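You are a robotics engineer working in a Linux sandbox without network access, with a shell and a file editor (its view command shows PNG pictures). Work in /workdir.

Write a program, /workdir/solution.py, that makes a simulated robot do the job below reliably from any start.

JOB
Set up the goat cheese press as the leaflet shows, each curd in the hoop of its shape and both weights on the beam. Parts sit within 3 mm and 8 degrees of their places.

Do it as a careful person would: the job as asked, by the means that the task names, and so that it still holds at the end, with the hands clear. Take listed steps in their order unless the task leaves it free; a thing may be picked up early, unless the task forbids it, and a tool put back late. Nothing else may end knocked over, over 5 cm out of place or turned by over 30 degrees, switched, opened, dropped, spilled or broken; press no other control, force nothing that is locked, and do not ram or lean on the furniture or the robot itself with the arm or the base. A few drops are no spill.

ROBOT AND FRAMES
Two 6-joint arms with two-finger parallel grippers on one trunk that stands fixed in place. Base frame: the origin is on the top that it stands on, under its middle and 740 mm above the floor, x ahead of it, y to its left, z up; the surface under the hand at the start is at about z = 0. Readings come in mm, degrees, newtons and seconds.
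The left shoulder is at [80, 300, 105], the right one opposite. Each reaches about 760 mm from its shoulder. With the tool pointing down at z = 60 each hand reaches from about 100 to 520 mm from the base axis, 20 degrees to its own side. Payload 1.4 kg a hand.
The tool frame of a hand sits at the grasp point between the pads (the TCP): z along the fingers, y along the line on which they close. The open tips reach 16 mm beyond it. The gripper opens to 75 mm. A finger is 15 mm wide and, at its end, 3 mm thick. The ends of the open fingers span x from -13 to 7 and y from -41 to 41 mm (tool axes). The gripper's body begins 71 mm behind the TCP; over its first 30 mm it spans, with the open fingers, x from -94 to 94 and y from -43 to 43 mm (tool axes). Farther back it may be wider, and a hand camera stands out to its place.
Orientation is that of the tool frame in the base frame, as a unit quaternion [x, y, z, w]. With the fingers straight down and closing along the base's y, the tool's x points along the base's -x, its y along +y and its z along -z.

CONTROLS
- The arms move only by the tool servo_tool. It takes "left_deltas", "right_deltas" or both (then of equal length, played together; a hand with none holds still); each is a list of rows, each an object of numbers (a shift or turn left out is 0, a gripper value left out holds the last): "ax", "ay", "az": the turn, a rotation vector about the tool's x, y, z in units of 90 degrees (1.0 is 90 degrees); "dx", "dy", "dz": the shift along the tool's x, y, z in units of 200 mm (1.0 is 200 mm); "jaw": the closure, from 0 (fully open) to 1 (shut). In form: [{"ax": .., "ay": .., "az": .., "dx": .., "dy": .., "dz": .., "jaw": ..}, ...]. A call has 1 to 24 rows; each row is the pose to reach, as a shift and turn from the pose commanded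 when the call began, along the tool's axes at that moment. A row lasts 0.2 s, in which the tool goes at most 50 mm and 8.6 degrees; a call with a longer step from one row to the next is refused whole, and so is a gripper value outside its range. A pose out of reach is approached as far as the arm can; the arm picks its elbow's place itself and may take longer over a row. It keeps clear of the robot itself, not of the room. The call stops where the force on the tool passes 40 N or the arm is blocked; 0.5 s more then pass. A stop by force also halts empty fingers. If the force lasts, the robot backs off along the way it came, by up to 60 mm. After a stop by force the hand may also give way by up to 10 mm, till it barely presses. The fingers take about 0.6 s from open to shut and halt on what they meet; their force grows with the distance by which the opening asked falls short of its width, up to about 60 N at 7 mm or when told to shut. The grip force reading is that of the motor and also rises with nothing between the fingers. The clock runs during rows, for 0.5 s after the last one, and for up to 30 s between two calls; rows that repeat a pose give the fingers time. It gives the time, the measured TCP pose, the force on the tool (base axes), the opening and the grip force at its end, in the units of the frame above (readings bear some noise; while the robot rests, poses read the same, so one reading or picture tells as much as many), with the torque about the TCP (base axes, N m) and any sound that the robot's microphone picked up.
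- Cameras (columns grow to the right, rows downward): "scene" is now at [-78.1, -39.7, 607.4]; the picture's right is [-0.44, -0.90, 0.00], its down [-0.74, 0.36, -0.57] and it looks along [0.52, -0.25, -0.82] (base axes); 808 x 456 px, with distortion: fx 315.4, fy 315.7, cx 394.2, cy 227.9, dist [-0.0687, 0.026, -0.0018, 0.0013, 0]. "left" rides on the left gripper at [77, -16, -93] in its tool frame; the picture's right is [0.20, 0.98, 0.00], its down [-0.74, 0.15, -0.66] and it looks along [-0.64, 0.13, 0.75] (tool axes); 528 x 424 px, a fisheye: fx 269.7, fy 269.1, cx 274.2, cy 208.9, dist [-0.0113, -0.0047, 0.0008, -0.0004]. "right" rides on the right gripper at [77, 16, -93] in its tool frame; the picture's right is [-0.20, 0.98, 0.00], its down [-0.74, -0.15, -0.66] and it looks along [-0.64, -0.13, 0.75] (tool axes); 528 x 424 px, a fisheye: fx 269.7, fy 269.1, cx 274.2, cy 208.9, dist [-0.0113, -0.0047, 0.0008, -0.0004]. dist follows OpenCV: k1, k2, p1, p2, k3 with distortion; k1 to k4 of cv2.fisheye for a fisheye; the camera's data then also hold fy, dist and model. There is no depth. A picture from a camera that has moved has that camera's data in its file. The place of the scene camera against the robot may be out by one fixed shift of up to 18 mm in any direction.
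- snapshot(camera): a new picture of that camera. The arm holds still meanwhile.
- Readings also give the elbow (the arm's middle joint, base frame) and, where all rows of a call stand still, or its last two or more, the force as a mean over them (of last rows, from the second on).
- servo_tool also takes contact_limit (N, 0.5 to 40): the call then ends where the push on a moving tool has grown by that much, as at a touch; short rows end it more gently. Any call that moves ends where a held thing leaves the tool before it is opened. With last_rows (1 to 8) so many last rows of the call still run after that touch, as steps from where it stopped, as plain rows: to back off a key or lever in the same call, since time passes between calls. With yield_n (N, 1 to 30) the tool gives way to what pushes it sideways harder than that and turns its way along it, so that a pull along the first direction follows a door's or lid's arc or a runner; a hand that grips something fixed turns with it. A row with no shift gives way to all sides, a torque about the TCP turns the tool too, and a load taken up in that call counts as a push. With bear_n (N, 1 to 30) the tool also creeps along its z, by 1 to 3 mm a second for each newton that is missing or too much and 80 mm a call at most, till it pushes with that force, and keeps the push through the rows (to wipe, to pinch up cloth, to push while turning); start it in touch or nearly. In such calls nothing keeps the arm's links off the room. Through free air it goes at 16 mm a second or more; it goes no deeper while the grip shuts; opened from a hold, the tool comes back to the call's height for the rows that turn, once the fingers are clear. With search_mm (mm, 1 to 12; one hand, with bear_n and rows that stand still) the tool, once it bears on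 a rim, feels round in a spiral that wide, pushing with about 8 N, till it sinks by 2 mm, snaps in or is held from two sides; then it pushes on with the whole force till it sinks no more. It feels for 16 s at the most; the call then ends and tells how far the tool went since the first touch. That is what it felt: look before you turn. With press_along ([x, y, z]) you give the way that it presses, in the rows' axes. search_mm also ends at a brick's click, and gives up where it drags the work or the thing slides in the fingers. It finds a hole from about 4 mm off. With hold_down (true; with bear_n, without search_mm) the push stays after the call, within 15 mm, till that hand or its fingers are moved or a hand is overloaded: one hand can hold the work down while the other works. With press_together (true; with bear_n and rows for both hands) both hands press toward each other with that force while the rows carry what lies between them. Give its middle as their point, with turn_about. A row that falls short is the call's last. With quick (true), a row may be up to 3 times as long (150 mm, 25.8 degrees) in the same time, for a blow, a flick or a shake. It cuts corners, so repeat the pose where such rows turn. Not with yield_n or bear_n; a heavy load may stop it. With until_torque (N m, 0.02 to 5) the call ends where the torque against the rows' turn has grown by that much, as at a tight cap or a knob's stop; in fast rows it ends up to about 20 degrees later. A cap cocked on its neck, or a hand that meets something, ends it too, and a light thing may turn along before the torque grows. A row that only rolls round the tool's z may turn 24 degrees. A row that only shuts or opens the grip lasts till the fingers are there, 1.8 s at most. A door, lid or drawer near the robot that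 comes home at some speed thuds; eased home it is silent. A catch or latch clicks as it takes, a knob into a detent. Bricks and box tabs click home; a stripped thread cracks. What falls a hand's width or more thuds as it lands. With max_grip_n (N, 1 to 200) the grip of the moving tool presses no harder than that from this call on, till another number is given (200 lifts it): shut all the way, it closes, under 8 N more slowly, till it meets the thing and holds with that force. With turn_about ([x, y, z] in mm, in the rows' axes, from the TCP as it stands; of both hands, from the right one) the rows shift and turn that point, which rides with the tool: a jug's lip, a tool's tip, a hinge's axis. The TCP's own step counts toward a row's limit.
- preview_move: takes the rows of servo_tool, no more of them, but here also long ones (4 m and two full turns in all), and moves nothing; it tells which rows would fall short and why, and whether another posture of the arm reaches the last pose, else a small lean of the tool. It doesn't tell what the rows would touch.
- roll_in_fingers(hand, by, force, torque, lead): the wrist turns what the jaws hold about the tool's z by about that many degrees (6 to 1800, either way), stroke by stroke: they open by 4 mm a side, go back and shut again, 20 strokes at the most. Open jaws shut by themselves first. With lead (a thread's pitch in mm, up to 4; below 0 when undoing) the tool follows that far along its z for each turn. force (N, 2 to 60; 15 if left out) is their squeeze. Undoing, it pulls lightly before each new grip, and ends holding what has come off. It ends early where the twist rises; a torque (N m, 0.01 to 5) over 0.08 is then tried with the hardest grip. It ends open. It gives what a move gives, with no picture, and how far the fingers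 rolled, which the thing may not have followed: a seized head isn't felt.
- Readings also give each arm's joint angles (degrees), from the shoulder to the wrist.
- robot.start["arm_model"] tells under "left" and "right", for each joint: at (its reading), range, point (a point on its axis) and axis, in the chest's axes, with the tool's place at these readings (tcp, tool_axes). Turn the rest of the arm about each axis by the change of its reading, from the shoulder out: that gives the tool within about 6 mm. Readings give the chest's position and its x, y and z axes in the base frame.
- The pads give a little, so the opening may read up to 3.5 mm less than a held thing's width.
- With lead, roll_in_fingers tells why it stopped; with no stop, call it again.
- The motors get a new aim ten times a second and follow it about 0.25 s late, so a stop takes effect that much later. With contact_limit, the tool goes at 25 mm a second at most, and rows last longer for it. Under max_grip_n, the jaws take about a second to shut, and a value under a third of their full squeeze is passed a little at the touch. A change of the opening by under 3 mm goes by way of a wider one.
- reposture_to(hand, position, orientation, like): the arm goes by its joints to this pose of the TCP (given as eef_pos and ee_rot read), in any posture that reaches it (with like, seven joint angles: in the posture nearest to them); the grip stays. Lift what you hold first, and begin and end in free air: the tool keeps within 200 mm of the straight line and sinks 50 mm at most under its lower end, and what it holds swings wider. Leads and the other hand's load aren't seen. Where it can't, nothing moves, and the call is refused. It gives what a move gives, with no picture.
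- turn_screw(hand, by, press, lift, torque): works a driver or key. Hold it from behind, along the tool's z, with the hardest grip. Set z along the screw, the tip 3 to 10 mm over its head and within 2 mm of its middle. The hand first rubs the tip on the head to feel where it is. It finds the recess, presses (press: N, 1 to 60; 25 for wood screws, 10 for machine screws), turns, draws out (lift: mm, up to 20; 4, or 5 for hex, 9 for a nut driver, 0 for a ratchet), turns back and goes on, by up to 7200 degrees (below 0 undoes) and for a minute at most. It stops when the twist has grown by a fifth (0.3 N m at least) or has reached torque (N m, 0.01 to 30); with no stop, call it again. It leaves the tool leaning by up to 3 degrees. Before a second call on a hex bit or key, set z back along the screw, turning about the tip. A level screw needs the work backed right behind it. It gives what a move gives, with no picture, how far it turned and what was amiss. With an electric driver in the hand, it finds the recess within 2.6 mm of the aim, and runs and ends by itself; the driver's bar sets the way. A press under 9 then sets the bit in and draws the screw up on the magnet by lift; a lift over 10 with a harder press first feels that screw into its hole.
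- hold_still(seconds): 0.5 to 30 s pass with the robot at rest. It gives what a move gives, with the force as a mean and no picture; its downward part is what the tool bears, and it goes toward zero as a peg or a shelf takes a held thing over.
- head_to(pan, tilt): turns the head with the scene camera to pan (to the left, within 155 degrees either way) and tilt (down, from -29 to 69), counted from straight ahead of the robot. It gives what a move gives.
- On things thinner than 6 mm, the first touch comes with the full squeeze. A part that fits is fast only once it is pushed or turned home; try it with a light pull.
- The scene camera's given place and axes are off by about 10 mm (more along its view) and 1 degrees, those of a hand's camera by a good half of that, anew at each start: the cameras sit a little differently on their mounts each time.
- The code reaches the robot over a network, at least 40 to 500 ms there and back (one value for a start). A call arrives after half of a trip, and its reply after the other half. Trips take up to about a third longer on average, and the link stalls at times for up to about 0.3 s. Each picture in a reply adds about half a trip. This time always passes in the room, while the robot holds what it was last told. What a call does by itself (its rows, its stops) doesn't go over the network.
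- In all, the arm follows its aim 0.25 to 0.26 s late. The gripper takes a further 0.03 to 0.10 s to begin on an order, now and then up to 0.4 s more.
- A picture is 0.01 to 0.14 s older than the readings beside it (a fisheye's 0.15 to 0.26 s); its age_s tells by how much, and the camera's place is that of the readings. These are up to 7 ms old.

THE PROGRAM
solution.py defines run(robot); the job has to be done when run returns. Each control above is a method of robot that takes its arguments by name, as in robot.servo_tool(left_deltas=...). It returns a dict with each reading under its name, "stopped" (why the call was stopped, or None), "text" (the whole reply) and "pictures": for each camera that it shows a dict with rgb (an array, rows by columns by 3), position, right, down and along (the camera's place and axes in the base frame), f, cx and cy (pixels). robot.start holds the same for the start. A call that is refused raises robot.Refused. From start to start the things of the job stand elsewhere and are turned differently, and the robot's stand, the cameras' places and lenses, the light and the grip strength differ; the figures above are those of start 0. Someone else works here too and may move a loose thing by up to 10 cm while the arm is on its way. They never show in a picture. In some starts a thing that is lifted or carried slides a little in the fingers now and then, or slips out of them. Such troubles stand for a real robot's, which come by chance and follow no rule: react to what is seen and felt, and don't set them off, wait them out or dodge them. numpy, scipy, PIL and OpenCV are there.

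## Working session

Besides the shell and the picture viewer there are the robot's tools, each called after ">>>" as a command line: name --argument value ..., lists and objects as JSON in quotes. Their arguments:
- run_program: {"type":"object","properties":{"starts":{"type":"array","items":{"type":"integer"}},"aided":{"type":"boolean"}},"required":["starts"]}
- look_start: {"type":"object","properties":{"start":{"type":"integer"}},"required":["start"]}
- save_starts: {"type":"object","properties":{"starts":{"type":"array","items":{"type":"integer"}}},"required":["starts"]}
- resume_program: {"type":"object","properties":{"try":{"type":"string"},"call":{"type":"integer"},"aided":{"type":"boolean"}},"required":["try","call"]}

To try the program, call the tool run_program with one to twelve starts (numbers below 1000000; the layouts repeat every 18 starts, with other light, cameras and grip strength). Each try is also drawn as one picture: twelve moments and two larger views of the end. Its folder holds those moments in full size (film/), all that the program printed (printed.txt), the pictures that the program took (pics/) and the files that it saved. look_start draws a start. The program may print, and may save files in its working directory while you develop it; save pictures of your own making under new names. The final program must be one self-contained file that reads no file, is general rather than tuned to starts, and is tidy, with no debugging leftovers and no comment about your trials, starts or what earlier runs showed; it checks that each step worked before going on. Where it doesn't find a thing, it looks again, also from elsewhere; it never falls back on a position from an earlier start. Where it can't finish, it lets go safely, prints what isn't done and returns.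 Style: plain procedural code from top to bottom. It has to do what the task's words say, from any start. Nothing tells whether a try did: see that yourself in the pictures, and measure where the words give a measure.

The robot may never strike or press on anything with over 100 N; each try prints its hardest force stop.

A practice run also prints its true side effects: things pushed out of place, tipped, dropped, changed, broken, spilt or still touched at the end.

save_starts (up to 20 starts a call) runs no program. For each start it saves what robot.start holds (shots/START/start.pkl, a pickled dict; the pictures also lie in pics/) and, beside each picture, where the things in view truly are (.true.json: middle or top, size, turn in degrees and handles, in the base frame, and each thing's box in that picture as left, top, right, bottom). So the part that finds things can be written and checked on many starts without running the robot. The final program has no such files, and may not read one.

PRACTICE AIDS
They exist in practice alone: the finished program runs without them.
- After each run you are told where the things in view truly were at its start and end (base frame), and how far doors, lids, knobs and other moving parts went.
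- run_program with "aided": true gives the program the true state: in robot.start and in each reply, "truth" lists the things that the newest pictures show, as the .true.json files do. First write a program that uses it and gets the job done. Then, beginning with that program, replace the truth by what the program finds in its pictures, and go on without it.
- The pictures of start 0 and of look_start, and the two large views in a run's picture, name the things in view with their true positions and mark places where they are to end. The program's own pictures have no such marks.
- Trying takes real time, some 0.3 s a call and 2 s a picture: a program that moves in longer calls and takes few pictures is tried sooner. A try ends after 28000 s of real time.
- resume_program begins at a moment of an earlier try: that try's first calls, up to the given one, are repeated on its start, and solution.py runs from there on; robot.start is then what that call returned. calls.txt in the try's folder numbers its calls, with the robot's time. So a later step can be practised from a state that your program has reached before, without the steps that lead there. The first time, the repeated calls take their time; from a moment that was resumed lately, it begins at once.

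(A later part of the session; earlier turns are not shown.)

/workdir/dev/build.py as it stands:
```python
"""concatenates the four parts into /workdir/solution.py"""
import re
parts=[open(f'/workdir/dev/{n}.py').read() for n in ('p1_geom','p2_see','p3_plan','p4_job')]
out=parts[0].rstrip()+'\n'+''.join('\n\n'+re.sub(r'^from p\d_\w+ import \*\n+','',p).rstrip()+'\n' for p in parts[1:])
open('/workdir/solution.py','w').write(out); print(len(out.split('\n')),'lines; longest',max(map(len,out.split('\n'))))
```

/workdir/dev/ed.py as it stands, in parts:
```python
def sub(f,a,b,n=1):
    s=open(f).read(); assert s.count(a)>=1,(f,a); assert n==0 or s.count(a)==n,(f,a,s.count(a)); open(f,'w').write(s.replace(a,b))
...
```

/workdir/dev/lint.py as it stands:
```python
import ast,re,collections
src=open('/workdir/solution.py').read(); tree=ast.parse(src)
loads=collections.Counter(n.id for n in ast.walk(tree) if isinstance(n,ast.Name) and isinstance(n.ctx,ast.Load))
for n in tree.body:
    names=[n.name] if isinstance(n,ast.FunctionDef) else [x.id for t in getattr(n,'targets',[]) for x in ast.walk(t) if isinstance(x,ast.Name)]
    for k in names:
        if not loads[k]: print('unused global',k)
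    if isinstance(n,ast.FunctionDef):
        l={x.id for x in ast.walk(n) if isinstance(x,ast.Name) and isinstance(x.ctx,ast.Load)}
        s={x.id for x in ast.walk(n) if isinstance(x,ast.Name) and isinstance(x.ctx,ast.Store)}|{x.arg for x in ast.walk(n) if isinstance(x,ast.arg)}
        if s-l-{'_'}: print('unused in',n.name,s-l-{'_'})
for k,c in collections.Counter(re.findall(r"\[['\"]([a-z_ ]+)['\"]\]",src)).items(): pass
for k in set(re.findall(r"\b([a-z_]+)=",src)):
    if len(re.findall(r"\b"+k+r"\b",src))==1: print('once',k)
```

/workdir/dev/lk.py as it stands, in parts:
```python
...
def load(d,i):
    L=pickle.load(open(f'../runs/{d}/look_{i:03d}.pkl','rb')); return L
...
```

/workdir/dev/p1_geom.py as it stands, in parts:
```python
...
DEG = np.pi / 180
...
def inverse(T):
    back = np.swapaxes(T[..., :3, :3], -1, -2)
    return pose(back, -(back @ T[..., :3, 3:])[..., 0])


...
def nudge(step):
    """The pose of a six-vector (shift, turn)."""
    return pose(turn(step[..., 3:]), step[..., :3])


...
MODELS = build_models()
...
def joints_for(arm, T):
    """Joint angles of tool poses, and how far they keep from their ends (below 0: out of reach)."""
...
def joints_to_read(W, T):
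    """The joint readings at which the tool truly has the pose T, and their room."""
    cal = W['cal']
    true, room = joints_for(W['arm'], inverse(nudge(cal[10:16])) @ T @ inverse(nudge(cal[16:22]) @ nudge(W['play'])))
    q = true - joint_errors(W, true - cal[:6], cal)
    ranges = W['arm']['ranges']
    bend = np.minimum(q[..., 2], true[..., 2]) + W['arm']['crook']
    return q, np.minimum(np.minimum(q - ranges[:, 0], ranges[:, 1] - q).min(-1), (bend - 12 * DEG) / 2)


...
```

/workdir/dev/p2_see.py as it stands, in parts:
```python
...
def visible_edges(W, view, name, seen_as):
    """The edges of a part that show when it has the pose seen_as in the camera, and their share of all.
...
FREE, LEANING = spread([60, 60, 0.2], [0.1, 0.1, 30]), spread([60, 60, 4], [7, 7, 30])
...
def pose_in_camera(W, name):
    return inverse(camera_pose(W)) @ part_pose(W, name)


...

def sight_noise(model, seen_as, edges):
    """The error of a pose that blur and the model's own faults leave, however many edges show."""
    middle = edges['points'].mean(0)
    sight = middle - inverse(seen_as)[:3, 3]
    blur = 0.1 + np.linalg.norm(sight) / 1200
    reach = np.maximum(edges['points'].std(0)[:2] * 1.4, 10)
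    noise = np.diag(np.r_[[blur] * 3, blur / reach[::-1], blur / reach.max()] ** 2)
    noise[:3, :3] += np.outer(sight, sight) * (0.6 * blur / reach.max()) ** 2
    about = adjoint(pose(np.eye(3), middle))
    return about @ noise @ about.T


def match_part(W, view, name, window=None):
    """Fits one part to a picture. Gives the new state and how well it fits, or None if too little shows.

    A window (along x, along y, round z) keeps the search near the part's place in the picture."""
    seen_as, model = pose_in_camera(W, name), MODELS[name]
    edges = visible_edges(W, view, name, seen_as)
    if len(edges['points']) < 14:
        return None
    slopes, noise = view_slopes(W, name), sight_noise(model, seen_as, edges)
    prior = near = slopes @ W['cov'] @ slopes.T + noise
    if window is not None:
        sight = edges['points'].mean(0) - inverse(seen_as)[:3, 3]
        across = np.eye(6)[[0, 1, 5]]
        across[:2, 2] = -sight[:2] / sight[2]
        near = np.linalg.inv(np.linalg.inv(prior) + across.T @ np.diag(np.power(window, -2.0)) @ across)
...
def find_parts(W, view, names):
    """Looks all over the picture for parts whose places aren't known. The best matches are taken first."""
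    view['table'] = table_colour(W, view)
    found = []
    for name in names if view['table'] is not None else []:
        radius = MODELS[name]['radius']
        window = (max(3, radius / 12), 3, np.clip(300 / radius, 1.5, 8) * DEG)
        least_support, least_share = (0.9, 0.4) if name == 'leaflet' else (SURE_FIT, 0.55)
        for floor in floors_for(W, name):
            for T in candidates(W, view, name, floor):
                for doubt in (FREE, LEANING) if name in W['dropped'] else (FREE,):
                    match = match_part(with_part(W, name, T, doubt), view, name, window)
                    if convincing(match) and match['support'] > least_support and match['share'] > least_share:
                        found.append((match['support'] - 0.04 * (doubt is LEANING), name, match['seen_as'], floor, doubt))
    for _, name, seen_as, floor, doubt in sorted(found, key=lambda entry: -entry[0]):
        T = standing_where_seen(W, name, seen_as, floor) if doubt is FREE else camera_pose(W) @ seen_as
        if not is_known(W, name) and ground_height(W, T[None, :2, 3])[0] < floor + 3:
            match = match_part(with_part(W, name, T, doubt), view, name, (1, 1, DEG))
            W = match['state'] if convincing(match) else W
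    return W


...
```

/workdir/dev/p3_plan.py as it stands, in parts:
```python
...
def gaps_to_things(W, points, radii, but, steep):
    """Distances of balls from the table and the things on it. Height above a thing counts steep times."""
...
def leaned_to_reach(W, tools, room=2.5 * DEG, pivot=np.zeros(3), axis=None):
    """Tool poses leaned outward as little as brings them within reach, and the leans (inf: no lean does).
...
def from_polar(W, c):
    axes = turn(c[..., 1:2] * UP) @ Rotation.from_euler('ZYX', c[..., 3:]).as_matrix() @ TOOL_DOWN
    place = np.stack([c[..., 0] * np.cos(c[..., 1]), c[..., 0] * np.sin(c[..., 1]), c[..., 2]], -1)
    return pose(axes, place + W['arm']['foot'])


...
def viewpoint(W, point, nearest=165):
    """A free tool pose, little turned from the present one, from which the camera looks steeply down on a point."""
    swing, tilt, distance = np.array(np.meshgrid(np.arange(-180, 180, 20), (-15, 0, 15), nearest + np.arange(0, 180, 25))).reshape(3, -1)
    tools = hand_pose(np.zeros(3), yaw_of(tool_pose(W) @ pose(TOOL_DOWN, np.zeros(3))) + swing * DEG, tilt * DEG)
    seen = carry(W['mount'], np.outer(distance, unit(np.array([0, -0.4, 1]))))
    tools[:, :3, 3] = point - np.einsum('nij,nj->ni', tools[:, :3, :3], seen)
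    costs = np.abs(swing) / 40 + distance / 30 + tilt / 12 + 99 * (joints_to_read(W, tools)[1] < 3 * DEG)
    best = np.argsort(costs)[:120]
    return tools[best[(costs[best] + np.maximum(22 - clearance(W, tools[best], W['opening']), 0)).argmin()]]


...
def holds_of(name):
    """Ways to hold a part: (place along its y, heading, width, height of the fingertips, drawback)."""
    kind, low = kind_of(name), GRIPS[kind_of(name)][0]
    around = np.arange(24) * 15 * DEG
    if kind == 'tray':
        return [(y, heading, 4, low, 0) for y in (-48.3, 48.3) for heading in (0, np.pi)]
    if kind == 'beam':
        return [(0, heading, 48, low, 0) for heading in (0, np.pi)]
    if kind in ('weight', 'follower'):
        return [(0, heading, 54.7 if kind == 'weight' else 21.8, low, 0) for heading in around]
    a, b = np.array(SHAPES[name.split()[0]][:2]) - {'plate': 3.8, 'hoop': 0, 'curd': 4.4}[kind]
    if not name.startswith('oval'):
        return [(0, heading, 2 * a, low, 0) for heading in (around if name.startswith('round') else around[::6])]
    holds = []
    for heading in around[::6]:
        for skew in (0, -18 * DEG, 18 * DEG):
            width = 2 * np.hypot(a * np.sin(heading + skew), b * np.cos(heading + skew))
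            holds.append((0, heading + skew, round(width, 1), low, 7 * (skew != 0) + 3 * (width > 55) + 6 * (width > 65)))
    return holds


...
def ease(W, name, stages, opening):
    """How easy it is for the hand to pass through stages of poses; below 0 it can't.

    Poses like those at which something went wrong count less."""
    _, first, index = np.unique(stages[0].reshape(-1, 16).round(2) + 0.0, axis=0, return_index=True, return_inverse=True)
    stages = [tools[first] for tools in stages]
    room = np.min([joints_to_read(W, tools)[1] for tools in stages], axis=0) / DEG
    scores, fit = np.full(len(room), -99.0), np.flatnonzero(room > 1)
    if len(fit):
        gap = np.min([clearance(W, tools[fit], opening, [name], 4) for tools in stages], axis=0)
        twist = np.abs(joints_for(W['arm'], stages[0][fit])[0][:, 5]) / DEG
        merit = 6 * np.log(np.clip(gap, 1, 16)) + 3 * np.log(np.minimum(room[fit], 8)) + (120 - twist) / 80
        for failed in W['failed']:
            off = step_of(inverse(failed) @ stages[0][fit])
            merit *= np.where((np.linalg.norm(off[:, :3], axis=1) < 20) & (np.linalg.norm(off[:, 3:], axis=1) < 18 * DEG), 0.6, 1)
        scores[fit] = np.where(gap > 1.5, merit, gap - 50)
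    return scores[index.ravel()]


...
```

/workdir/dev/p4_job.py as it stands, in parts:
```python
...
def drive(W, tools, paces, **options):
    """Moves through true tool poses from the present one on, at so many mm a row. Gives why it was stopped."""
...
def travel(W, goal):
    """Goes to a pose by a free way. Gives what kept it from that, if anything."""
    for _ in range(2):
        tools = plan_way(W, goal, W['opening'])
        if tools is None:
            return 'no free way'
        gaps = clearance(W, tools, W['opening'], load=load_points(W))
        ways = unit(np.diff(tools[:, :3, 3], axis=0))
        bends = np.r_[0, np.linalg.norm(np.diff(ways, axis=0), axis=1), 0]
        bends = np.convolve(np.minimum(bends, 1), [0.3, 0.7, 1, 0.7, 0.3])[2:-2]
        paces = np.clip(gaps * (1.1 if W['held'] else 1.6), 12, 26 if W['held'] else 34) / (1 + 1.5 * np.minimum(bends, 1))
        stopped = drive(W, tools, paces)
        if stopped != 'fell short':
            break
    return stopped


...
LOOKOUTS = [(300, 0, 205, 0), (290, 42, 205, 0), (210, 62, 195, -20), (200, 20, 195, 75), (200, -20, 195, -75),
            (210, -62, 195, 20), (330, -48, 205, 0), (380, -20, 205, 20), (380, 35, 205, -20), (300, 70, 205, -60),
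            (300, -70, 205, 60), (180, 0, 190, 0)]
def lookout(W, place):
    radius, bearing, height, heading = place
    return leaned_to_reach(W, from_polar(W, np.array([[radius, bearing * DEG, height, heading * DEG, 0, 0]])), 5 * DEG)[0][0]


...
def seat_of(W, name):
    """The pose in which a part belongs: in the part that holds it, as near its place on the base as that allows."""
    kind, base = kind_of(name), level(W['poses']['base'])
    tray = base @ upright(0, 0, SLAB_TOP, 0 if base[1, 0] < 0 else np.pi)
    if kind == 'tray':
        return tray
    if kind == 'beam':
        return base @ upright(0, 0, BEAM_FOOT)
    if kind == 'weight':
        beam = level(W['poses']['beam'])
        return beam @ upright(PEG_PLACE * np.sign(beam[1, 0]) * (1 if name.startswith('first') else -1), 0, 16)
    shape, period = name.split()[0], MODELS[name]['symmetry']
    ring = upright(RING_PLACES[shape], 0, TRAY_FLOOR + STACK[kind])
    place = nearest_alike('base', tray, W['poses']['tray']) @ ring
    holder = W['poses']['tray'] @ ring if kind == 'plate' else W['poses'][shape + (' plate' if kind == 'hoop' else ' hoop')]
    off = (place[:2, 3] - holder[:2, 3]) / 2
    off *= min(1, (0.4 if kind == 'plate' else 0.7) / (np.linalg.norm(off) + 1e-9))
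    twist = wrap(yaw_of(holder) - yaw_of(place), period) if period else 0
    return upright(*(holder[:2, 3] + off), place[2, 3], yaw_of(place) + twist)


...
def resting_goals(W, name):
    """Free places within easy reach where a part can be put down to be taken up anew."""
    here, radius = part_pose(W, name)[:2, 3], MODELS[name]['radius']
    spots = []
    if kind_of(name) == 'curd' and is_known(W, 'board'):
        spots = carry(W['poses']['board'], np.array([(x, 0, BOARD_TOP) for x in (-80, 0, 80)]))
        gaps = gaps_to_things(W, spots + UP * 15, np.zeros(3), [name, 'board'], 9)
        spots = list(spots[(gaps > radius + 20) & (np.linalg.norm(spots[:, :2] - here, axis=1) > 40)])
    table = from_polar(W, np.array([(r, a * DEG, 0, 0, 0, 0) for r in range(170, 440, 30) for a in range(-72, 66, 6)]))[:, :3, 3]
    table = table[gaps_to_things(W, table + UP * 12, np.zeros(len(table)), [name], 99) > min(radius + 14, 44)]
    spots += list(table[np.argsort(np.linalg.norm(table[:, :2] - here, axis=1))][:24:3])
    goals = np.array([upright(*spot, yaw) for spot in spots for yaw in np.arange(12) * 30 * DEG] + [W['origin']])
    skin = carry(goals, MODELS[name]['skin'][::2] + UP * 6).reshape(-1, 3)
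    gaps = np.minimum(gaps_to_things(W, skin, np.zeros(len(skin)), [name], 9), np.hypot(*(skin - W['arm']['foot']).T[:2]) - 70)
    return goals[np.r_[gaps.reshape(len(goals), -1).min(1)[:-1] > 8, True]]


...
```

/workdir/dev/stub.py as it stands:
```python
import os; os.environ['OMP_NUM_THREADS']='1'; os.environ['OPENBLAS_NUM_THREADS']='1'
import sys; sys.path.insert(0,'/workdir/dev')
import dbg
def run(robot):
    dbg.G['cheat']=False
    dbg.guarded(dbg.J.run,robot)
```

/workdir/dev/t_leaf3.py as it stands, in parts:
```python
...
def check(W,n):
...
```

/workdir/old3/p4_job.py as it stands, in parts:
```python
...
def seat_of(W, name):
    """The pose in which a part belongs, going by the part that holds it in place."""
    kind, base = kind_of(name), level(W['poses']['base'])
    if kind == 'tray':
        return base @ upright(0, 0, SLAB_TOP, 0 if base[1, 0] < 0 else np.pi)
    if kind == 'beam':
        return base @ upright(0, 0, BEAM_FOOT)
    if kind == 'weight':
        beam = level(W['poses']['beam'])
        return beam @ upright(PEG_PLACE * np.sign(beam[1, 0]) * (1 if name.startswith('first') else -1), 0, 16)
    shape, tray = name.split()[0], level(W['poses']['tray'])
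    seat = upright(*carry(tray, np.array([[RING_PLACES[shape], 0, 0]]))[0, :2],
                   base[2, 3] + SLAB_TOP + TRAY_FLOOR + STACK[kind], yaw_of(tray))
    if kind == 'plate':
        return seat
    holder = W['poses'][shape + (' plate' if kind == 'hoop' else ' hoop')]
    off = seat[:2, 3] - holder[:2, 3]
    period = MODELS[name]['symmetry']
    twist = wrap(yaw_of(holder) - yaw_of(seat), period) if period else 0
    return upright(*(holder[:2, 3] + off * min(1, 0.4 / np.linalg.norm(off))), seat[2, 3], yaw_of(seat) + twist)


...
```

```bash
cd /workdir/dev; tail -qn1 ../runs/01[23]_start*/printed.txt; df -h /workdir | tail -1; du -sh ../runs; python3 - <<'E'
from ed import *
sub('p1_geom.py',"    true, room = joints_for(W['arm'], inverse(nudge(cal[10:16])) @ T @ inverse(nudge(cal[16:22]) @ nudge(W['play'])))\n","    true = joints_for(W['arm'], inverse(nudge(cal[10:16])) @ T @ inverse(nudge(cal[16:22]) @ nudge(W['play'])))[0]\n")
sub('p2_see.py',"def sight_noise(model, seen_as, edges):","def sight_noise(seen_as, edges):")
sub('p2_see.py',"    seen_as, model = pose_in_camera(W, name), MODELS[name]\n    edges = visible_edges(W, view, name, seen_as)\n    if len","    seen_as = pose_in_camera(W, name)\n    edges = visible_edges(W, view, name, seen_as)\n    if len")
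sub('p2_see.py',"sight_noise(model, seen_as, edges)","sight_noise(seen_as, edges)")
sub('p2_see.py',"""                        found.append((match['support'] - 0.04 * (doubt is LEANING), name, match['seen_as'], floor, doubt))
""","""                        merit = match['support'] - 0.04 * (doubt is LEANING)
                        found.append((merit, name, match['seen_as'], floor, doubt))
""")
sub('p3_plan.py',"""    swing, tilt, distance = np.array(np.meshgrid(np.arange(-180, 180, 20), (-15, 0, 15), nearest + np.arange(0, 180, 25))).reshape(3, -1)
""","""    choices = np.arange(-180, 180, 20), (-15, 0, 15), nearest + np.arange(0, 180, 25)
    swing, tilt, distance = np.array(np.meshgrid(*choices)).reshape(3, -1)
""")
sub('p3_plan.py',"""            holds.append((0, heading + skew, round(width, 1), low, 7 * (skew != 0) + 3 * (width > 55) + 6 * (width > 65)))
""","""            drawback = 7 * (skew != 0) + 3 * (width > 55) + 6 * (width > 65)
            holds.append((0, heading + skew, round(width, 1), low, drawback))
""")
sub('p3_plan.py',"""    _, first, index = np.unique(stages[0].reshape(-1, 16).round(2) + 0.0, axis=0, return_index=True, return_inverse=True)
""","""    rounded = stages[0].reshape(-1, 16).round(2) + 0.0
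    _, first, index = np.unique(rounded, axis=0, return_index=True, return_inverse=True)
""")
sub('p3_plan.py',"""            merit *= np.where((np.linalg.norm(off[:, :3], axis=1) < 20) & (np.linalg.norm(off[:, 3:], axis=1) < 18 * DEG), 0.6, 1)
""","""            alike = (np.linalg.norm(off[:, :3], axis=1) < 20) & (np.linalg.norm(off[:, 3:], axis=1) < 18 * DEG)
            merit *= np.where(alike, 0.6, 1)
""")
sub('p4_job.py',"""        paces = np.clip(gaps * (1.1 if W['held'] else 1.6), 12, 26 if W['held'] else 34) / (1 + 1.5 * np.minimum(bends, 1))
        stopped = drive(W, tools, paces)
""","""        paces = np.clip(gaps * 1.1, 12, 26) if W['held'] else np.clip(gaps * 1.6, 12, 34)
        stopped = drive(W, tools, paces / (1 + 1.5 * np.minimum(bends, 1)))
""")
sub('p4_job.py',"""    return leaned_to_reach(W, from_polar(W, np.array([[radius, bearing * DEG, height, heading * DEG, 0, 0]])), 5 * DEG)[0][0]
""","""    tools = from_polar(W, np.array([[radius, bearing * DEG, height, heading * DEG, 0, 0]]))
    return leaned_to_reach(W, tools, 5 * DEG)[0][0]
""")
sub('p4_job.py',"""    holder = W['poses']['tray'] @ ring if kind == 'plate' else W['poses'][shape + (' plate' if kind == 'hoop' else ' hoop')]
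""","""    if kind == 'plate':
        holder = W['poses']['tray'] @ ring
    else:
        holder = W['poses'][shape + (' plate' if kind == 'hoop' else ' hoop')]
""")
sub('p4_job.py',"""    table = from_polar(W, np.array([(r, a * DEG, 0, 0, 0, 0) for r in range(170, 440, 30) for a in range(-72, 66, 6)]))[:, :3, 3]
""","""    table = W['arm']['foot'] + [(r * np.cos(a), r * np.sin(a), 0)
                                for r in range(170, 440, 30) for a in np.arange(-72, 66, 6) * DEG]
""")
sub('p4_job.py',"""    gaps = np.minimum(gaps_to_things(W, skin, np.zeros(len(skin)), [name], 9), np.hypot(*(skin - W['arm']['foot']).T[:2]) - 70)
""","""    from_arm = np.hypot(*(skin - W['arm']['foot']).T[:2]) - 70
    gaps = np.minimum(gaps_to_things(W, skin, np.zeros(len(skin)), [name], 9), from_arm)
""")
E
grep -n sight_noise *.py | grep -v ^p2; python3 build.py; python3 lint.py | grep -v once; OMP_NUM_THREADS=1 python3 - <<'E'
from t_leaf3 import *
W=pickle.load(open('w32.pkl','rb')); W['origin']=W['poses']['first weight']; print(J.resting_goals(W,'first weight').shape, J.lookout(W,J.LOOKOUTS[0])[:3,3], viewpoint(W,W['origin'][:3,3])[:3,3],check(W,'tray'))
E
```

```text
real 1328 sim 747.0 calls 465 looks 134
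real 1414 sim 786.0 calls 474 looks 139
real 1430 sim 783.3 calls 436 looks 127
real 1677 sim 948.2 calls 500 looks 146
real 1414 sim 808.0 calls 466 looks 138
real 1499 sim 805.5 calls 480 looks 141
real 1150 sim 801.2 calls 444 looks 126
real 1252 sim 862.5 calls 481 looks 135
real 1482 sim 1058.4 calls 545 looks 151
real 1221 sim 843.2 calls 434 looks 125
real 1296 sim 889.3 calls 469 looks 135
real 1187 sim 784.6 calls 475 looks 138
/dev/vda        252G  5.3G   76G   7% /
3.8G	../runs
1774 lines; longest 120
unused global run
(73, 4, 4) [ 360.  -300.2  205. ] [492.8140052   72.63160907  78.02378854] tra:r478,t0,c26,leaf104 
```

```bash
cd /workdir; mkdir -p old3; cp solution.py old3/solution_016.py; cp dev/stub.py solution.py
```

```text
(no output)
```

>>> run_program --starts '[32,41,42,43,44,45,46,47,48,49,50,51]' --aided true

```text
start 32: the program ran to its end; ended at 851 s after 474 calls; force stops 0; side effects: none; picture: runs/017_start32/film.png
truly, at the start (base frame, mm): cheese press base middle [289.0, -292.0, 76.0], turned -88.0 degrees; whey tray middle [502.0, -136.0, 8.0], turned -87.0 degrees; round drain plate middle [161.0, -44.0, 8.0], turned -114.0 degrees; round cheese hoop middle [277.0, -593.0, 25.0], turned -96.0 degrees; round curd middle [308.0, -745.0, 23.0], turned -79.0 degrees; round follower middle [326.0, 32.0, 20.0], turned -86.0 degrees; oval drain plate middle [173.0, -466.0, 8.0], turned -114.0 degrees; oval cheese hoop middle [230.0, 60.0, 25.0], turned -128.0 degrees; oval curd middle [393.0, -739.0, 23.0], turned -95.0 degrees; oval follower middle [350.0, -593.0, 20.0], turned -94.0 degrees; square drain plate middle [355.0, -68.0, 8.0], turned -102.0 degrees; square cheese hoop middle [274.0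, -511.0, 25.0], turned -72.0 degrees; square curd middle [223.0, -750.0, 23.0], turned -82.0 degrees; square follower middle [422.0, 63.0, 20.0], turned -56.0 degrees; press beam middle [442.0, -436.0, 20.0], turned -84.0 degrees; iron weight middle [528.0, 75.0, 16.0], turned -80.0 degrees
truly, at the end (base frame, mm): cheese press base middle [289.0, -292.0, 76.0], turned -88.0 degrees; whey tray middle [288.0, -293.0, 29.0], turned -88.0 degrees; round drain plate middle [285.0, -215.0, 33.0], turned 141.0 degrees; round cheese hoop middle [286.0, -215.0, 58.0], turned -71.0 degrees; round follower middle [286.0, -215.0, 91.0], turned -118.0 degrees; oval drain plate middle [288.0, -294.0, 33.0], turned -89.0 degrees; oval cheese hoop middle [288.0, -294.0, 58.0], turned 91.0 degrees; oval follower middle [288.0, -293.0, 91.0], turned -89.0 degrees; square drain plate middle [291.0, -371.0, 33.0], turned -178.0 degrees; square cheese hoop middle [291.0, -371.0, 58.0], turned 92.0 degrees; square follower middle [292.0, -371.0, 91.0], turned -87.0 degrees; press beam middle [290.0, -292.0, 131.0], turned -88.0 degrees; iron weight middle [292.0, -337.0, 142.0], turned -122.0 degrees; iron weight middle [288.0, -247.0, 142.0], turned -87.0 degrees; cheese press leaflet middle [679.0, -118.0, 133.0], turned -89.0 degrees
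real 1635 sim 851.4 calls 474 looks 128

start 41: the program ran to its end; ended at 854 s after 517 calls; force stops 0; side effects: none; picture: runs/017_start41/film.png
truly, at the start (base frame, mm): cheese press base middle [235.0, -276.0, 76.0], turned -77.0 degrees; whey tray middle [430.0, -152.0, 8.0], turned -95.0 degrees; round drain plate middle [212.0, -60.0, 8.0], turned -86.0 degrees; round cheese hoop middle [196.0, -599.0, 25.0], turned -81.0 degrees; round curd middle [207.0, -708.0, 23.0], turned -76.0 degrees; round follower middle [236.0, 32.0, 20.0], turned -69.0 degrees; oval drain plate middle [120.0, -527.0, 8.0], turned -83.0 degrees; oval cheese hoop middle [122.0, 6.0, 25.0], turned -73.0 degrees; oval curd middle [291.0, -697.0, 23.0], turned -92.0 degrees; oval follower middle [313.0, -597.0, 20.0], turned -77.0 degrees; square drain plate middle [300.0, -55.0, 8.0], turned -99.0 degrees; square cheese hoop middle [237.0, -513.0, 25.0], turned -73.0 degrees; square curd middle [123.0, -718.0, 23.0], turned -79.0 degrees; square follower middle [305.0, 133.0, 20.0], turned -114.0 degrees; press beam middle [407.0, -467.0, 20.0], turned -88.0 degrees; iron weight middle [423.0, 82.0, 16.0], turned -120.0 degrees
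truly, at the end (base frame, mm): cheese press base middle [235.0, -276.0, 76.0], turned -77.0 degrees; whey tray middle [234.0, -276.0, 29.0], turned -77.0 degrees; round drain plate middle [217.0, -200.0, 33.0], turned -176.0 degrees; round cheese hoop middle [217.0, -201.0, 58.0], turned -40.0 degrees; round follower middle [216.0, -201.0, 91.0], turned -108.0 degrees; oval drain plate middle [234.0, -276.0, 33.0], turned -77.0 degrees; oval cheese hoop middle [235.0, -276.0, 58.0], turned 103.0 degrees; oval follower middle [235.0, -277.0, 91.0], turned -77.0 degrees; square drain plate middle [251.0, -352.0, 33.0], turned -77.0 degrees; square cheese hoop middle [251.0, -352.0, 58.0], turned 103.0 degrees; square follower middle [251.0, -353.0, 91.0], turned -167.0 degrees; press beam middle [235.0, -275.0, 131.0], turned -77.0 degrees; iron weight middle [245.0, -319.0, 142.0], turned -168.0 degrees; iron weight middle [224.0, -232.0, 142.0], turned -13.0 degrees; cheese press leaflet middle [638.0, -65.0, 133.0], turned -91.0 degrees
real 1709 sim 854.1 calls 517 looks 134

start 42: the program ran to its end; ended at 920 s after 530 calls; force stops 0; side effects: none; picture: runs/017_start42/film.png
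truly, at the start (base frame, mm): cheese press base middle [266.0, -283.0, 76.0], turned -86.0 degrees; whey tray middle [451.0, -84.0, 8.0], turned -87.0 degrees; round drain plate middle [186.0, -48.0, 8.0], turned -77.0 degrees; round cheese hoop middle [150.0, -607.0, 25.0], turned -106.0 degrees; round curd middle [379.0, -727.0, 23.0], turned -88.0 degrees; round follower middle [348.0, 35.0, 20.0], turned -83.0 degrees; oval drain plate middle [224.0, -505.0, 8.0], turned -95.0 degrees; oval cheese hoop middle [263.0, 51.0, 25.0], turned -128.0 degrees; oval curd middle [463.0, -735.0, 23.0], turned -104.0 degrees; oval follower middle [346.0, -617.0, 20.0], turned -79.0 degrees; square drain plate middle [343.0, -57.0, 8.0], turned -85.0 degrees; square cheese hoop middle [355.0, -488.0, 25.0], turned -85.0 degrees; square curd middle [294.0, -720.0, 23.0], turned -91.0 degrees; square follower middle [319.0, 147.0, 20.0], turned -63.0 degrees; press beam middle [440.0, -422.0, 20.0], turned -85.0 degrees; iron weight middle [434.0, 95.0, 16.0], turned -99.0 degrees
truly, at the end (base frame, mm): cheese press base middle [266.0, -283.0, 76.0], turned -86.0 degrees; whey tray middle [267.0, -284.0, 29.0], turned -86.0 degrees; round drain plate middle [261.0, -206.0, 33.0], turned 173.0 degrees; round cheese hoop middle [260.0, -206.0, 58.0], turned -53.0 degrees; round follower middle [260.0, -206.0, 91.0], turned -95.0 degrees; oval drain plate middle [268.0, -285.0, 33.0], turned 94.0 degrees; oval cheese hoop middle [267.0, -285.0, 58.0], turned -85.0 degrees; oval follower middle [266.0, -284.0, 91.0], turned -86.0 degrees; square drain plate middle [272.0, -362.0, 33.0], turned -176.0 degrees; square cheese hoop middle [271.0, -361.0, 58.0], turned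 4.0 degrees; square follower middle [271.0, -361.0, 91.0], turned -176.0 degrees; press beam middle [267.0, -282.0, 131.0], turned -86.0 degrees; iron weight middle [271.0, -328.0, 142.0], turned -153.0 degrees; iron weight middle [264.0, -238.0, 142.0], turned -49.0 degrees; cheese press leaflet middle [654.0, -10.0, 133.0], turned -92.0 degrees
FAILED TRY round curd call 279
FAILED TRY oval curd call 334
real 1738 sim 920.1 calls 530 looks 141

start 43: the program ran to its end; ended at 854 s after 503 calls; force stops 0; side effects: none; picture: runs/017_start43/film.png
truly, at the start (base frame, mm): cheese press base middle [279.0, -285.0, 76.0], turned -101.0 degrees; whey tray middle [458.0, -166.0, 8.0], turned -92.0 degrees; round drain plate middle [218.0, -62.0, 8.0], turned -94.0 degrees; round cheese hoop middle [200.0, -628.0, 25.0], turned -87.0 degrees; round curd middle [428.0, -733.0, 23.0], turned -69.0 degrees; round follower middle [243.0, 58.0, 20.0], turned -90.0 degrees; oval drain plate middle [252.0, -512.0, 8.0], turned -80.0 degrees; oval cheese hoop middle [165.0, 41.0, 25.0], turned -101.0 degrees; oval curd middle [510.0, -711.0, 23.0], turned -85.0 degrees; oval follower middle [335.0, -608.0, 20.0], turned -97.0 degrees; square drain plate middle [356.0, -46.0, 8.0], turned -88.0 degrees; square cheese hoop middle [328.0, -511.0, 25.0], turned -86.0 degrees; square follower middle [306.0, 152.0, 20.0], turned -114.0 degrees; press beam middle [423.0, -477.0, 20.0], turned -90.0 degrees; iron weight middle [468.0, 59.0, 16.0], turned -76.0 degrees; iron weight middle [532.0, -455.0, 16.0], turned -122.0 degrees
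truly, at the end (base frame, mm): cheese press base middle [279.0, -285.0, 76.0], turned -101.0 degrees; whey tray middle [278.0, -286.0, 29.0], turned -100.0 degrees; round drain plate middle [293.0, -209.0, 33.0], turned 148.0 degrees; round cheese hoop middle [293.0, -209.0, 58.0], turned -62.0 degrees; round follower middle [293.0, -209.0, 91.0], turned -149.0 degrees; oval drain plate middle [278.0, -286.0, 33.0], turned 80.0 degrees; oval cheese hoop middle [279.0, -286.0, 58.0], turned -100.0 degrees; oval follower middle [279.0, -287.0, 91.0], turned -100.0 degrees; square drain plate middle [264.0, -363.0, 33.0], turned 169.0 degrees; square cheese hoop middle [264.0, -363.0, 58.0], turned -11.0 degrees; square follower middle [265.0, -362.0, 91.0], turned 169.0 degrees; press beam middle [280.0, -285.0, 131.0], turned 80.0 degrees; iron weight middle [271.0, -330.0, 142.0], turned -134.0 degrees; iron weight middle [288.0, -241.0, 142.0], turned -77.0 degrees; cheese press leaflet middle [661.0, -36.0, 133.0], turned -93.0 degrees
real 1667 sim 853.9 calls 503 looks 135

start 44: the program ran to its end; ended at 1183 s after 586 calls; force stops 1, the hardest at 55 N; side effects: none; picture: runs/017_start44/film.png
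truly, at the start (base frame, mm): cheese press base middle [269.0, -282.0, 76.0], turned -100.0 degrees; whey tray middle [461.0, -130.0, 8.0], turned -99.0 degrees; round drain plate middle [176.0, -45.0, 8.0], turned -49.0 degrees; round cheese hoop middle [238.0, -599.0, 25.0], turned -91.0 degrees; round curd middle [329.0, -733.0, 23.0], turned -62.0 degrees; round follower middle [355.0, 47.0, 20.0], turned -74.0 degrees; oval drain plate middle [213.0, -508.0, 8.0], turned -110.0 degrees; oval cheese hoop middle [255.0, 61.0, 25.0], turned -85.0 degrees; oval curd middle [408.0, -703.0, 23.0], turned -78.0 degrees; oval follower middle [305.0, -597.0, 20.0], turned -93.0 degrees; square drain plate middle [342.0, -40.0, 8.0], turned -86.0 degrees; square cheese hoop middle [328.0, -502.0, 25.0], turned -87.0 degrees; square curd middle [250.0, -764.0, 23.0], turned -65.0 degrees; square follower middle [295.0, 181.0, 20.0], turned -57.0 degrees; press beam middle [442.0, -459.0, 20.0], turned -95.0 degrees; iron weight middle [521.0, 72.0, 16.0], turned -86.0 degrees
truly, at the end (base frame, mm): cheese press base middle [248.0, -284.0, 76.0], turned -108.0 degrees; whey tray middle [249.0, -284.0, 29.0], turned -108.0 degrees; round drain plate middle [273.0, -210.0, 33.0], turned -126.0 degrees; round cheese hoop middle [272.0, -210.0, 58.0], turned -80.0 degrees; round follower middle [272.0, -210.0, 91.0], turned -113.0 degrees; oval drain plate middle [248.0, -285.0, 33.0], turned 73.0 degrees; oval cheese hoop middle [248.0, -286.0, 58.0], turned -107.0 degrees; oval follower middle [247.0, -286.0, 91.0], turned -107.0 degrees; square drain plate middle [225.0, -359.0, 33.0], turned 163.0 degrees; square cheese hoop middle [224.0, -359.0, 58.0], turned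 -17.0 degrees; square follower middle [224.0, -358.0, 91.0], turned 163.0 degrees; press beam middle [248.0, -285.0, 131.0], turned 72.0 degrees; iron weight middle [233.0, -327.0, 142.0], turned -154.0 degrees; iron weight middle [260.0, -241.0, 142.0], turned -64.0 degrees; cheese press leaflet middle [672.0, -43.0, 133.0], turned -88.0 degrees
FAILED TRY tray call 36
FAILED TRY tray call 76
FAILED TRY tray call 101
FAILED TRY square curd call 326
FAILED TRY second weight call 554
real 2147 sim 1182.9 calls 586 looks 159

start 45: the program ran to its end; ended at 901 s after 518 calls; force stops 0; side effects: none; picture: runs/017_start45/film.png
truly, at the start (base frame, mm): cheese press base middle [301.0, -296.0, 76.0], turned -92.0 degrees; whey tray middle [453.0, -115.0, 8.0], turned -89.0 degrees; round drain plate middle [237.0, -85.0, 8.0], turned -74.0 degrees; round cheese hoop middle [195.0, -604.0, 25.0], turned -97.0 degrees; round curd middle [284.0, -734.0, 23.0], turned -93.0 degrees; round follower middle [351.0, 53.0, 20.0], turned -82.0 degrees; oval drain plate middle [157.0, -496.0, 8.0], turned -90.0 degrees; oval cheese hoop middle [183.0, 70.0, 25.0], turned -79.0 degrees; oval curd middle [367.0, -750.0, 23.0], turned -109.0 degrees; oval follower middle [353.0, -602.0, 20.0], turned -114.0 degrees; square drain plate middle [346.0, -44.0, 8.0], turned -78.0 degrees; square cheese hoop middle [274.0, -511.0, 25.0], turned -97.0 degrees; square curd middle [200.0, -719.0, 23.0], turned -96.0 degrees; square follower middle [375.0, 134.0, 20.0], turned -57.0 degrees; press beam middle [476.0, -418.0, 20.0], turned -93.0 degrees; iron weight middle [472.0, 90.0, 16.0], turned -65.0 degrees
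truly, at the end (base frame, mm): cheese press base middle [301.0, -296.0, 76.0], turned -92.0 degrees; whey tray middle [301.0, -296.0, 29.0], turned -92.0 degrees; round drain plate middle [303.0, -218.0, 33.0], turned -175.0 degrees; round cheese hoop middle [304.0, -218.0, 58.0], turned -66.0 degrees; round follower middle [304.0, -218.0, 91.0], turned -120.0 degrees; oval drain plate middle [301.0, -298.0, 33.0], turned 88.0 degrees; oval cheese hoop middle [301.0, -297.0, 58.0], turned -91.0 degrees; oval follower middle [300.0, -297.0, 91.0], turned -91.0 degrees; square drain plate middle [299.0, -374.0, 33.0], turned 178.0 degrees; square cheese hoop middle [298.0, -374.0, 58.0], turned -3.0 degrees; square follower middle [299.0, -375.0, 91.0], turned -93.0 degrees; press beam middle [301.0, -296.0, 131.0], turned -92.0 degrees; iron weight middle [301.0, -341.0, 142.0], turned -124.0 degrees; iron weight middle [302.0, -252.0, 142.0], turned -69.0 degrees; cheese press leaflet middle [626.0, -125.0, 133.0], turned -88.0 degrees
FAILED TRY oval curd call 327
real 1717 sim 901.3 calls 518 looks 139

start 46: the program ran to its end; ended at 879 s after 472 calls; force stops 0; side effects: none; picture: runs/017_start46/film.png
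truly, at the start (base frame, mm): cheese press base middle [255.0, -268.0, 76.0], turned -92.0 degrees; whey tray middle [481.0, -98.0, 8.0], turned -82.0 degrees; round drain plate middle [247.0, -52.0, 8.0], turned -87.0 degrees; round cheese hoop middle [246.0, -622.0, 25.0], turned -88.0 degrees; round curd middle [272.0, -720.0, 23.0], turned -85.0 degrees; round follower middle [354.0, 70.0, 20.0], turned -110.0 degrees; oval drain plate middle [232.0, -505.0, 8.0], turned -84.0 degrees; oval cheese hoop middle [149.0, -26.0, 25.0], turned -99.0 degrees; oval curd middle [357.0, -723.0, 23.0], turned -101.0 degrees; oval follower middle [344.0, -584.0, 20.0], turned -87.0 degrees; square drain plate middle [356.0, -51.0, 8.0], turned -108.0 degrees; square cheese hoop middle [330.0, -507.0, 25.0], turned -99.0 degrees; square curd middle [187.0, -717.0, 23.0], turned -88.0 degrees; square follower middle [383.0, 163.0, 20.0], turned -85.0 degrees; press beam middle [440.0, -427.0, 20.0], turned -87.0 degrees; iron weight middle [518.0, 87.0, 16.0], turned -119.0 degrees
truly, at the end (base frame, mm): cheese press base middle [255.0, -268.0, 76.0], turned -92.0 degrees; whey tray middle [254.0, -268.0, 29.0], turned -92.0 degrees; round drain plate middle [256.0, -191.0, 33.0], turned 170.0 degrees; round cheese hoop middle [256.0, -190.0, 58.0], turned -58.0 degrees; round curd middle [257.0, -190.0, 56.0], turned 60.0 degrees; round follower middle [257.0, -191.0, 91.0], turned -126.0 degrees; oval drain plate middle [254.0, -270.0, 33.0], turned 89.0 degrees; oval cheese hoop middle [254.0, -270.0, 58.0], turned -90.0 degrees; oval follower middle [254.0, -270.0, 91.0], turned -90.0 degrees; square drain plate middle [253.0, -346.0, 33.0], turned -91.0 degrees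; square cheese hoop middle [252.0, -346.0, 58.0], turned -1.0 degrees; square follower middle [253.0, -346.0, 91.0], turned 178.0 degrees; press beam middle [255.0, -268.0, 131.0], turned 88.0 degrees; iron weight middle [257.0, -222.0, 142.0], turned -139.0 degrees; iron weight middle [254.0, -313.0, 142.0], turned -98.0 degrees; cheese press leaflet middle [683.0, -99.0, 133.0], turned -93.0 degrees
real 1661 sim 878.7 calls 472 looks 128

start 47: the program ran to its end; ended at 1130 s after 534 calls; force stops 0; side effects: none; picture: runs/017_start47/film.png
truly, at the start (base frame, mm): cheese press base middle [282.0, -281.0, 76.0], turned -94.0 degrees; whey tray middle [464.0, -98.0, 8.0], turned -98.0 degrees; round drain plate middle [241.0, -56.0, 8.0], turned -97.0 degrees; round cheese hoop middle [336.0, -519.0, 25.0], turned -88.0 degrees; round curd middle [367.0, -730.0, 23.0], turned -70.0 degrees; round follower middle [343.0, 15.0, 20.0], turned -114.0 degrees; oval drain plate middle [153.0, -451.0, 8.0], turned -115.0 degrees; oval cheese hoop middle [269.0, 38.0, 25.0], turned -90.0 degrees; oval curd middle [450.0, -711.0, 23.0], turned -86.0 degrees; oval follower middle [290.0, -604.0, 20.0], turned -102.0 degrees; square drain plate middle [353.0, -66.0, 8.0], turned -88.0 degrees; square cheese hoop middle [239.0, -508.0, 25.0], turned -123.0 degrees; square curd middle [284.0, -748.0, 23.0], turned -73.0 degrees; square follower middle [343.0, 109.0, 20.0], turned -56.0 degrees; press beam middle [480.0, -461.0, 20.0], turned -90.0 degrees; iron weight middle [442.0, 121.0, 16.0], turned -80.0 degrees
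truly, at the end (base frame, mm): cheese press base middle [282.0, -281.0, 76.0], turned -94.0 degrees; whey tray middle [282.0, -281.0, 29.0], turned -94.0 degrees; round drain plate middle [288.0, -203.0, 33.0], turned 151.0 degrees; round cheese hoop middle [288.0, -203.0, 58.0], turned -91.0 degrees; round follower middle [288.0, -204.0, 91.0], turned -167.0 degrees; oval drain plate middle [282.0, -283.0, 33.0], turned 86.0 degrees; oval cheese hoop middle [282.0, -282.0, 58.0], turned -94.0 degrees; oval follower middle [282.0, -282.0, 91.0], turned -94.0 degrees; square drain plate middle [276.0, -359.0, 33.0], turned 176.0 degrees; square cheese hoop middle [277.0, -359.0, 58.0], turned -4.0 degrees; square follower middle [277.0, -360.0, 91.0], turned -94.0 degrees; press beam middle [282.0, -281.0, 131.0], turned 86.0 degrees; iron weight middle [279.0, -326.0, 142.0], turned -130.0 degrees; iron weight middle [285.0, -236.0, 142.0], turned -53.0 degrees; cheese press leaflet middle [658.0, -62.0, 133.0], turned -94.0 degrees
real 1996 sim 1129.9 calls 534 looks 139

start 48: the program ran to its end; ended at 1010 s after 541 calls; force stops 0; side effects: none; picture: runs/017_start48/film.png
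truly, at the start (base frame, mm): cheese press base middle [259.0, -285.0, 76.0], turned -94.0 degrees; whey tray middle [481.0, -99.0, 8.0], turned -89.0 degrees; round drain plate middle [153.0, -54.0, 8.0], turned -52.0 degrees; round cheese hoop middle [176.0, -612.0, 25.0], turned -73.0 degrees; round curd middle [280.0, -727.0, 23.0], turned -84.0 degrees; round follower middle [272.0, 28.0, 20.0], turned -94.0 degrees; oval drain plate middle [223.0, -516.0, 8.0], turned -91.0 degrees; oval cheese hoop middle [167.0, 49.0, 25.0], turned -91.0 degrees; oval curd middle [365.0, -729.0, 23.0], turned -100.0 degrees; oval follower middle [323.0, -609.0, 20.0], turned -92.0 degrees; square drain plate middle [345.0, -49.0, 8.0], turned -85.0 degrees; square cheese hoop middle [327.0, -517.0, 25.0], turned -95.0 degrees; square curd middle [195.0, -726.0, 23.0], turned -87.0 degrees; square follower middle [227.0, 152.0, 20.0], turned -84.0 degrees; press beam middle [445.0, -415.0, 20.0], turned -98.0 degrees; iron weight middle [461.0, 77.0, 16.0], turned -61.0 degrees
truly, at the end (base frame, mm): cheese press base middle [259.0, -285.0, 76.0], turned -94.0 degrees; whey tray middle [259.0, -285.0, 29.0], turned -94.0 degrees; round drain plate middle [263.0, -207.0, 33.0], turned -161.0 degrees; round cheese hoop middle [263.0, -208.0, 58.0], turned -34.0 degrees; round follower middle [263.0, -208.0, 91.0], turned -149.0 degrees; oval drain plate middle [258.0, -286.0, 33.0], turned -94.0 degrees; oval cheese hoop middle [258.0, -285.0, 58.0], turned -93.0 degrees; oval curd middle [257.0, -286.0, 56.0], turned 87.0 degrees; oval follower middle [258.0, -286.0, 91.0], turned -94.0 degrees; square drain plate middle [253.0, -363.0, 33.0], turned -93.0 degrees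; square cheese hoop middle [252.0, -363.0, 58.0], turned -3.0 degrees; square follower middle [253.0, -362.0, 91.0], turned 177.0 degrees; press beam middle [259.0, -286.0, 131.0], turned 87.0 degrees; iron weight middle [256.0, -332.0, 142.0], turned -111.0 degrees; iron weight middle [261.0, -240.0, 142.0], turned -8.0 degrees; cheese press leaflet middle [677.0, -8.0, 133.0], turned -88.0 degrees
real 1867 sim 1009.8 calls 541 looks 140

start 49: the program ran to its end; ended at 882 s after 504 calls; force stops 0; side effects: none; picture: runs/017_start49/film.png
truly, at the start (base frame, mm): cheese press base middle [275.0, -288.0, 76.0], turned -83.0 degrees; whey tray middle [459.0, -128.0, 8.0], turned -86.0 degrees; round drain plate middle [228.0, -63.0, 8.0], turned -90.0 degrees; round cheese hoop middle [256.0, -614.0, 25.0], turned -95.0 degrees; round curd middle [371.0, -730.0, 23.0], turned -93.0 degrees; round follower middle [236.0, 21.0, 20.0], turned -50.0 degrees; oval drain plate middle [145.0, -410.0, 8.0], turned -88.0 degrees; oval cheese hoop middle [138.0, 13.0, 25.0], turned -84.0 degrees; oval curd middle [454.0, -744.0, 23.0], turned -109.0 degrees; oval follower middle [257.0, -530.0, 20.0], turned -86.0 degrees; square drain plate middle [353.0, -60.0, 8.0], turned -74.0 degrees; square cheese hoop middle [345.0, -494.0, 25.0], turned -88.0 degrees; square curd middle [287.0, -715.0, 23.0], turned -96.0 degrees; square follower middle [353.0, 123.0, 20.0], turned -113.0 degrees; press beam middle [463.0, -449.0, 20.0], turned -95.0 degrees; iron weight middle [478.0, 67.0, 16.0], turned -67.0 degrees
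truly, at the end (base frame, mm): cheese press base middle [275.0, -288.0, 76.0], turned -83.0 degrees; whey tray middle [274.0, -287.0, 29.0], turned -83.0 degrees; round drain plate middle [265.0, -210.0, 33.0], turned 171.0 degrees; round cheese hoop middle [265.0, -210.0, 58.0], turned -59.0 degrees; round follower middle [265.0, -211.0, 91.0], turned -81.0 degrees; oval drain plate middle [275.0, -288.0, 33.0], turned -84.0 degrees; oval cheese hoop middle [274.0, -289.0, 58.0], turned 96.0 degrees; oval follower middle [275.0, -289.0, 91.0], turned -83.0 degrees; square drain plate middle [283.0, -365.0, 33.0], turned -173.0 degrees; square cheese hoop middle [283.0, -365.0, 58.0], turned 7.0 degrees; square follower middle [283.0, -365.0, 91.0], turned -173.0 degrees; press beam middle [275.0, -287.0, 131.0], turned -83.0 degrees; iron weight middle [280.0, -331.0, 142.0], turned -112.0 degrees; iron weight middle [270.0, -243.0, 142.0], turned -41.0 degrees; cheese press leaflet middle [642.0, -40.0, 133.0], turned -94.0 degrees
FAILED TRY oval curd call 299
FAILED TRY round follower call 371
real 1680 sim 881.6 calls 504 looks 138

start 50: the program ran to its end; ended at 967 s after 537 calls; force stops 0; side effects: none; picture: runs/017_start50/film.png
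truly, at the start (base frame, mm): cheese press base middle [289.0, -292.0, 76.0], turned -88.0 degrees; whey tray middle [502.0, -136.0, 8.0], turned -87.0 degrees; round drain plate middle [161.0, -44.0, 8.0], turned -114.0 degrees; round cheese hoop middle [277.0, -593.0, 25.0], turned -96.0 degrees; round curd middle [308.0, -745.0, 23.0], turned -79.0 degrees; round follower middle [326.0, 32.0, 20.0], turned -86.0 degrees; oval drain plate middle [173.0, -466.0, 8.0], turned -114.0 degrees; oval cheese hoop middle [230.0, 60.0, 25.0], turned -128.0 degrees; oval curd middle [393.0, -739.0, 23.0], turned -95.0 degrees; oval follower middle [350.0, -593.0, 20.0], turned -94.0 degrees; square drain plate middle [355.0, -68.0, 8.0], turned -102.0 degrees; square cheese hoop middle [274.0, -511.0, 25.0], turned -72.0 degrees; square curd middle [223.0, -750.0, 23.0], turned -82.0 degrees; square follower middle [422.0, 63.0, 20.0], turned -56.0 degrees; press beam middle [442.0, -436.0, 20.0], turned -84.0 degrees; iron weight middle [528.0, 75.0, 16.0], turned -80.0 degrees
truly, at the end (base frame, mm): cheese press base middle [289.0, -292.0, 76.0], turned -88.0 degrees; whey tray middle [288.0, -292.0, 29.0], turned -88.0 degrees; round drain plate middle [285.0, -214.0, 33.0], turned 141.0 degrees; round cheese hoop middle [286.0, -214.0, 58.0], turned -69.0 degrees; round follower middle [286.0, -214.0, 91.0], turned -117.0 degrees; oval drain plate middle [288.0, -293.0, 33.0], turned -89.0 degrees; oval cheese hoop middle [288.0, -294.0, 58.0], turned 91.0 degrees; oval follower middle [288.0, -294.0, 91.0], turned -89.0 degrees; square drain plate middle [291.0, -370.0, 33.0], turned -178.0 degrees; square cheese hoop middle [291.0, -370.0, 58.0], turned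 92.0 degrees; square follower middle [291.0, -370.0, 91.0], turned -89.0 degrees; press beam middle [290.0, -292.0, 131.0], turned -88.0 degrees; iron weight middle [293.0, -337.0, 142.0], turned -121.0 degrees; iron weight middle [288.0, -247.0, 142.0], turned -54.0 degrees; cheese press leaflet middle [679.0, -118.0, 133.0], turned -89.0 degrees
FAILED TRY oval curd call 324
real 1820 sim 966.5 calls 537 looks 147

start 51: the program ran to its end; ended at 980 s after 508 calls; force stops 0; side effects: none; picture: runs/017_start51/film.png
truly, at the start (base frame, mm): cheese press base middle [271.0, -282.0, 76.0], turned -76.0 degrees; whey tray middle [461.0, -165.0, 8.0], turned -80.0 degrees; round drain plate middle [249.0, -54.0, 8.0], turned -106.0 degrees; round cheese hoop middle [177.0, -552.0, 25.0], turned -99.0 degrees; round curd middle [302.0, -745.0, 23.0], turned -109.0 degrees; round follower middle [247.0, 33.0, 20.0], turned -56.0 degrees; oval drain plate middle [262.0, -511.0, 8.0], turned -115.0 degrees; oval cheese hoop middle [146.0, 12.0, 25.0], turned -65.0 degrees; oval curd middle [378.0, -782.0, 23.0], turned -125.0 degrees; oval follower middle [350.0, -600.0, 20.0], turned -95.0 degrees; square drain plate middle [341.0, -41.0, 8.0], turned -83.0 degrees; square cheese hoop middle [360.0, -502.0, 25.0], turned -90.0 degrees; square curd middle [225.0, -708.0, 23.0], turned -112.0 degrees; square follower middle [345.0, 114.0, 20.0], turned -64.0 degrees; press beam middle [430.0, -469.0, 20.0], turned -89.0 degrees; iron weight middle [436.0, 51.0, 16.0], turned -86.0 degrees
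truly, at the end (base frame, mm): cheese press base middle [206.0, -272.0, 76.0], turned -85.0 degrees; whey tray middle [206.0, -271.0, 29.0], turned -84.0 degrees; round drain plate middle [198.0, -194.0, 33.0], turned -178.0 degrees; round cheese hoop middle [198.0, -195.0, 58.0], turned -63.0 degrees; round follower middle [199.0, -195.0, 91.0], turned -97.0 degrees; oval drain plate middle [206.0, -273.0, 33.0], turned -83.0 degrees; oval cheese hoop middle [206.0, -274.0, 58.0], turned -83.0 degrees; oval follower middle [206.0, -273.0, 91.0], turned -83.0 degrees; square drain plate middle [214.0, -349.0, 33.0], turned -174.0 degrees; square cheese hoop middle [214.0, -349.0, 58.0], turned 6.0 degrees; square follower middle [214.0, -350.0, 91.0], turned -84.0 degrees; press beam middle [207.0, -273.0, 131.0], turned 95.0 degrees; iron weight middle [212.0, -318.0, 142.0], turned -156.0 degrees; iron weight middle [202.0, -228.0, 142.0], turned -24.0 degrees; cheese press leaflet middle [680.0, -32.0, 133.0], turned -87.0 degrees
FAILED TRY oval curd call 325
real 1834 sim 979.5 calls 508 looks 141
```

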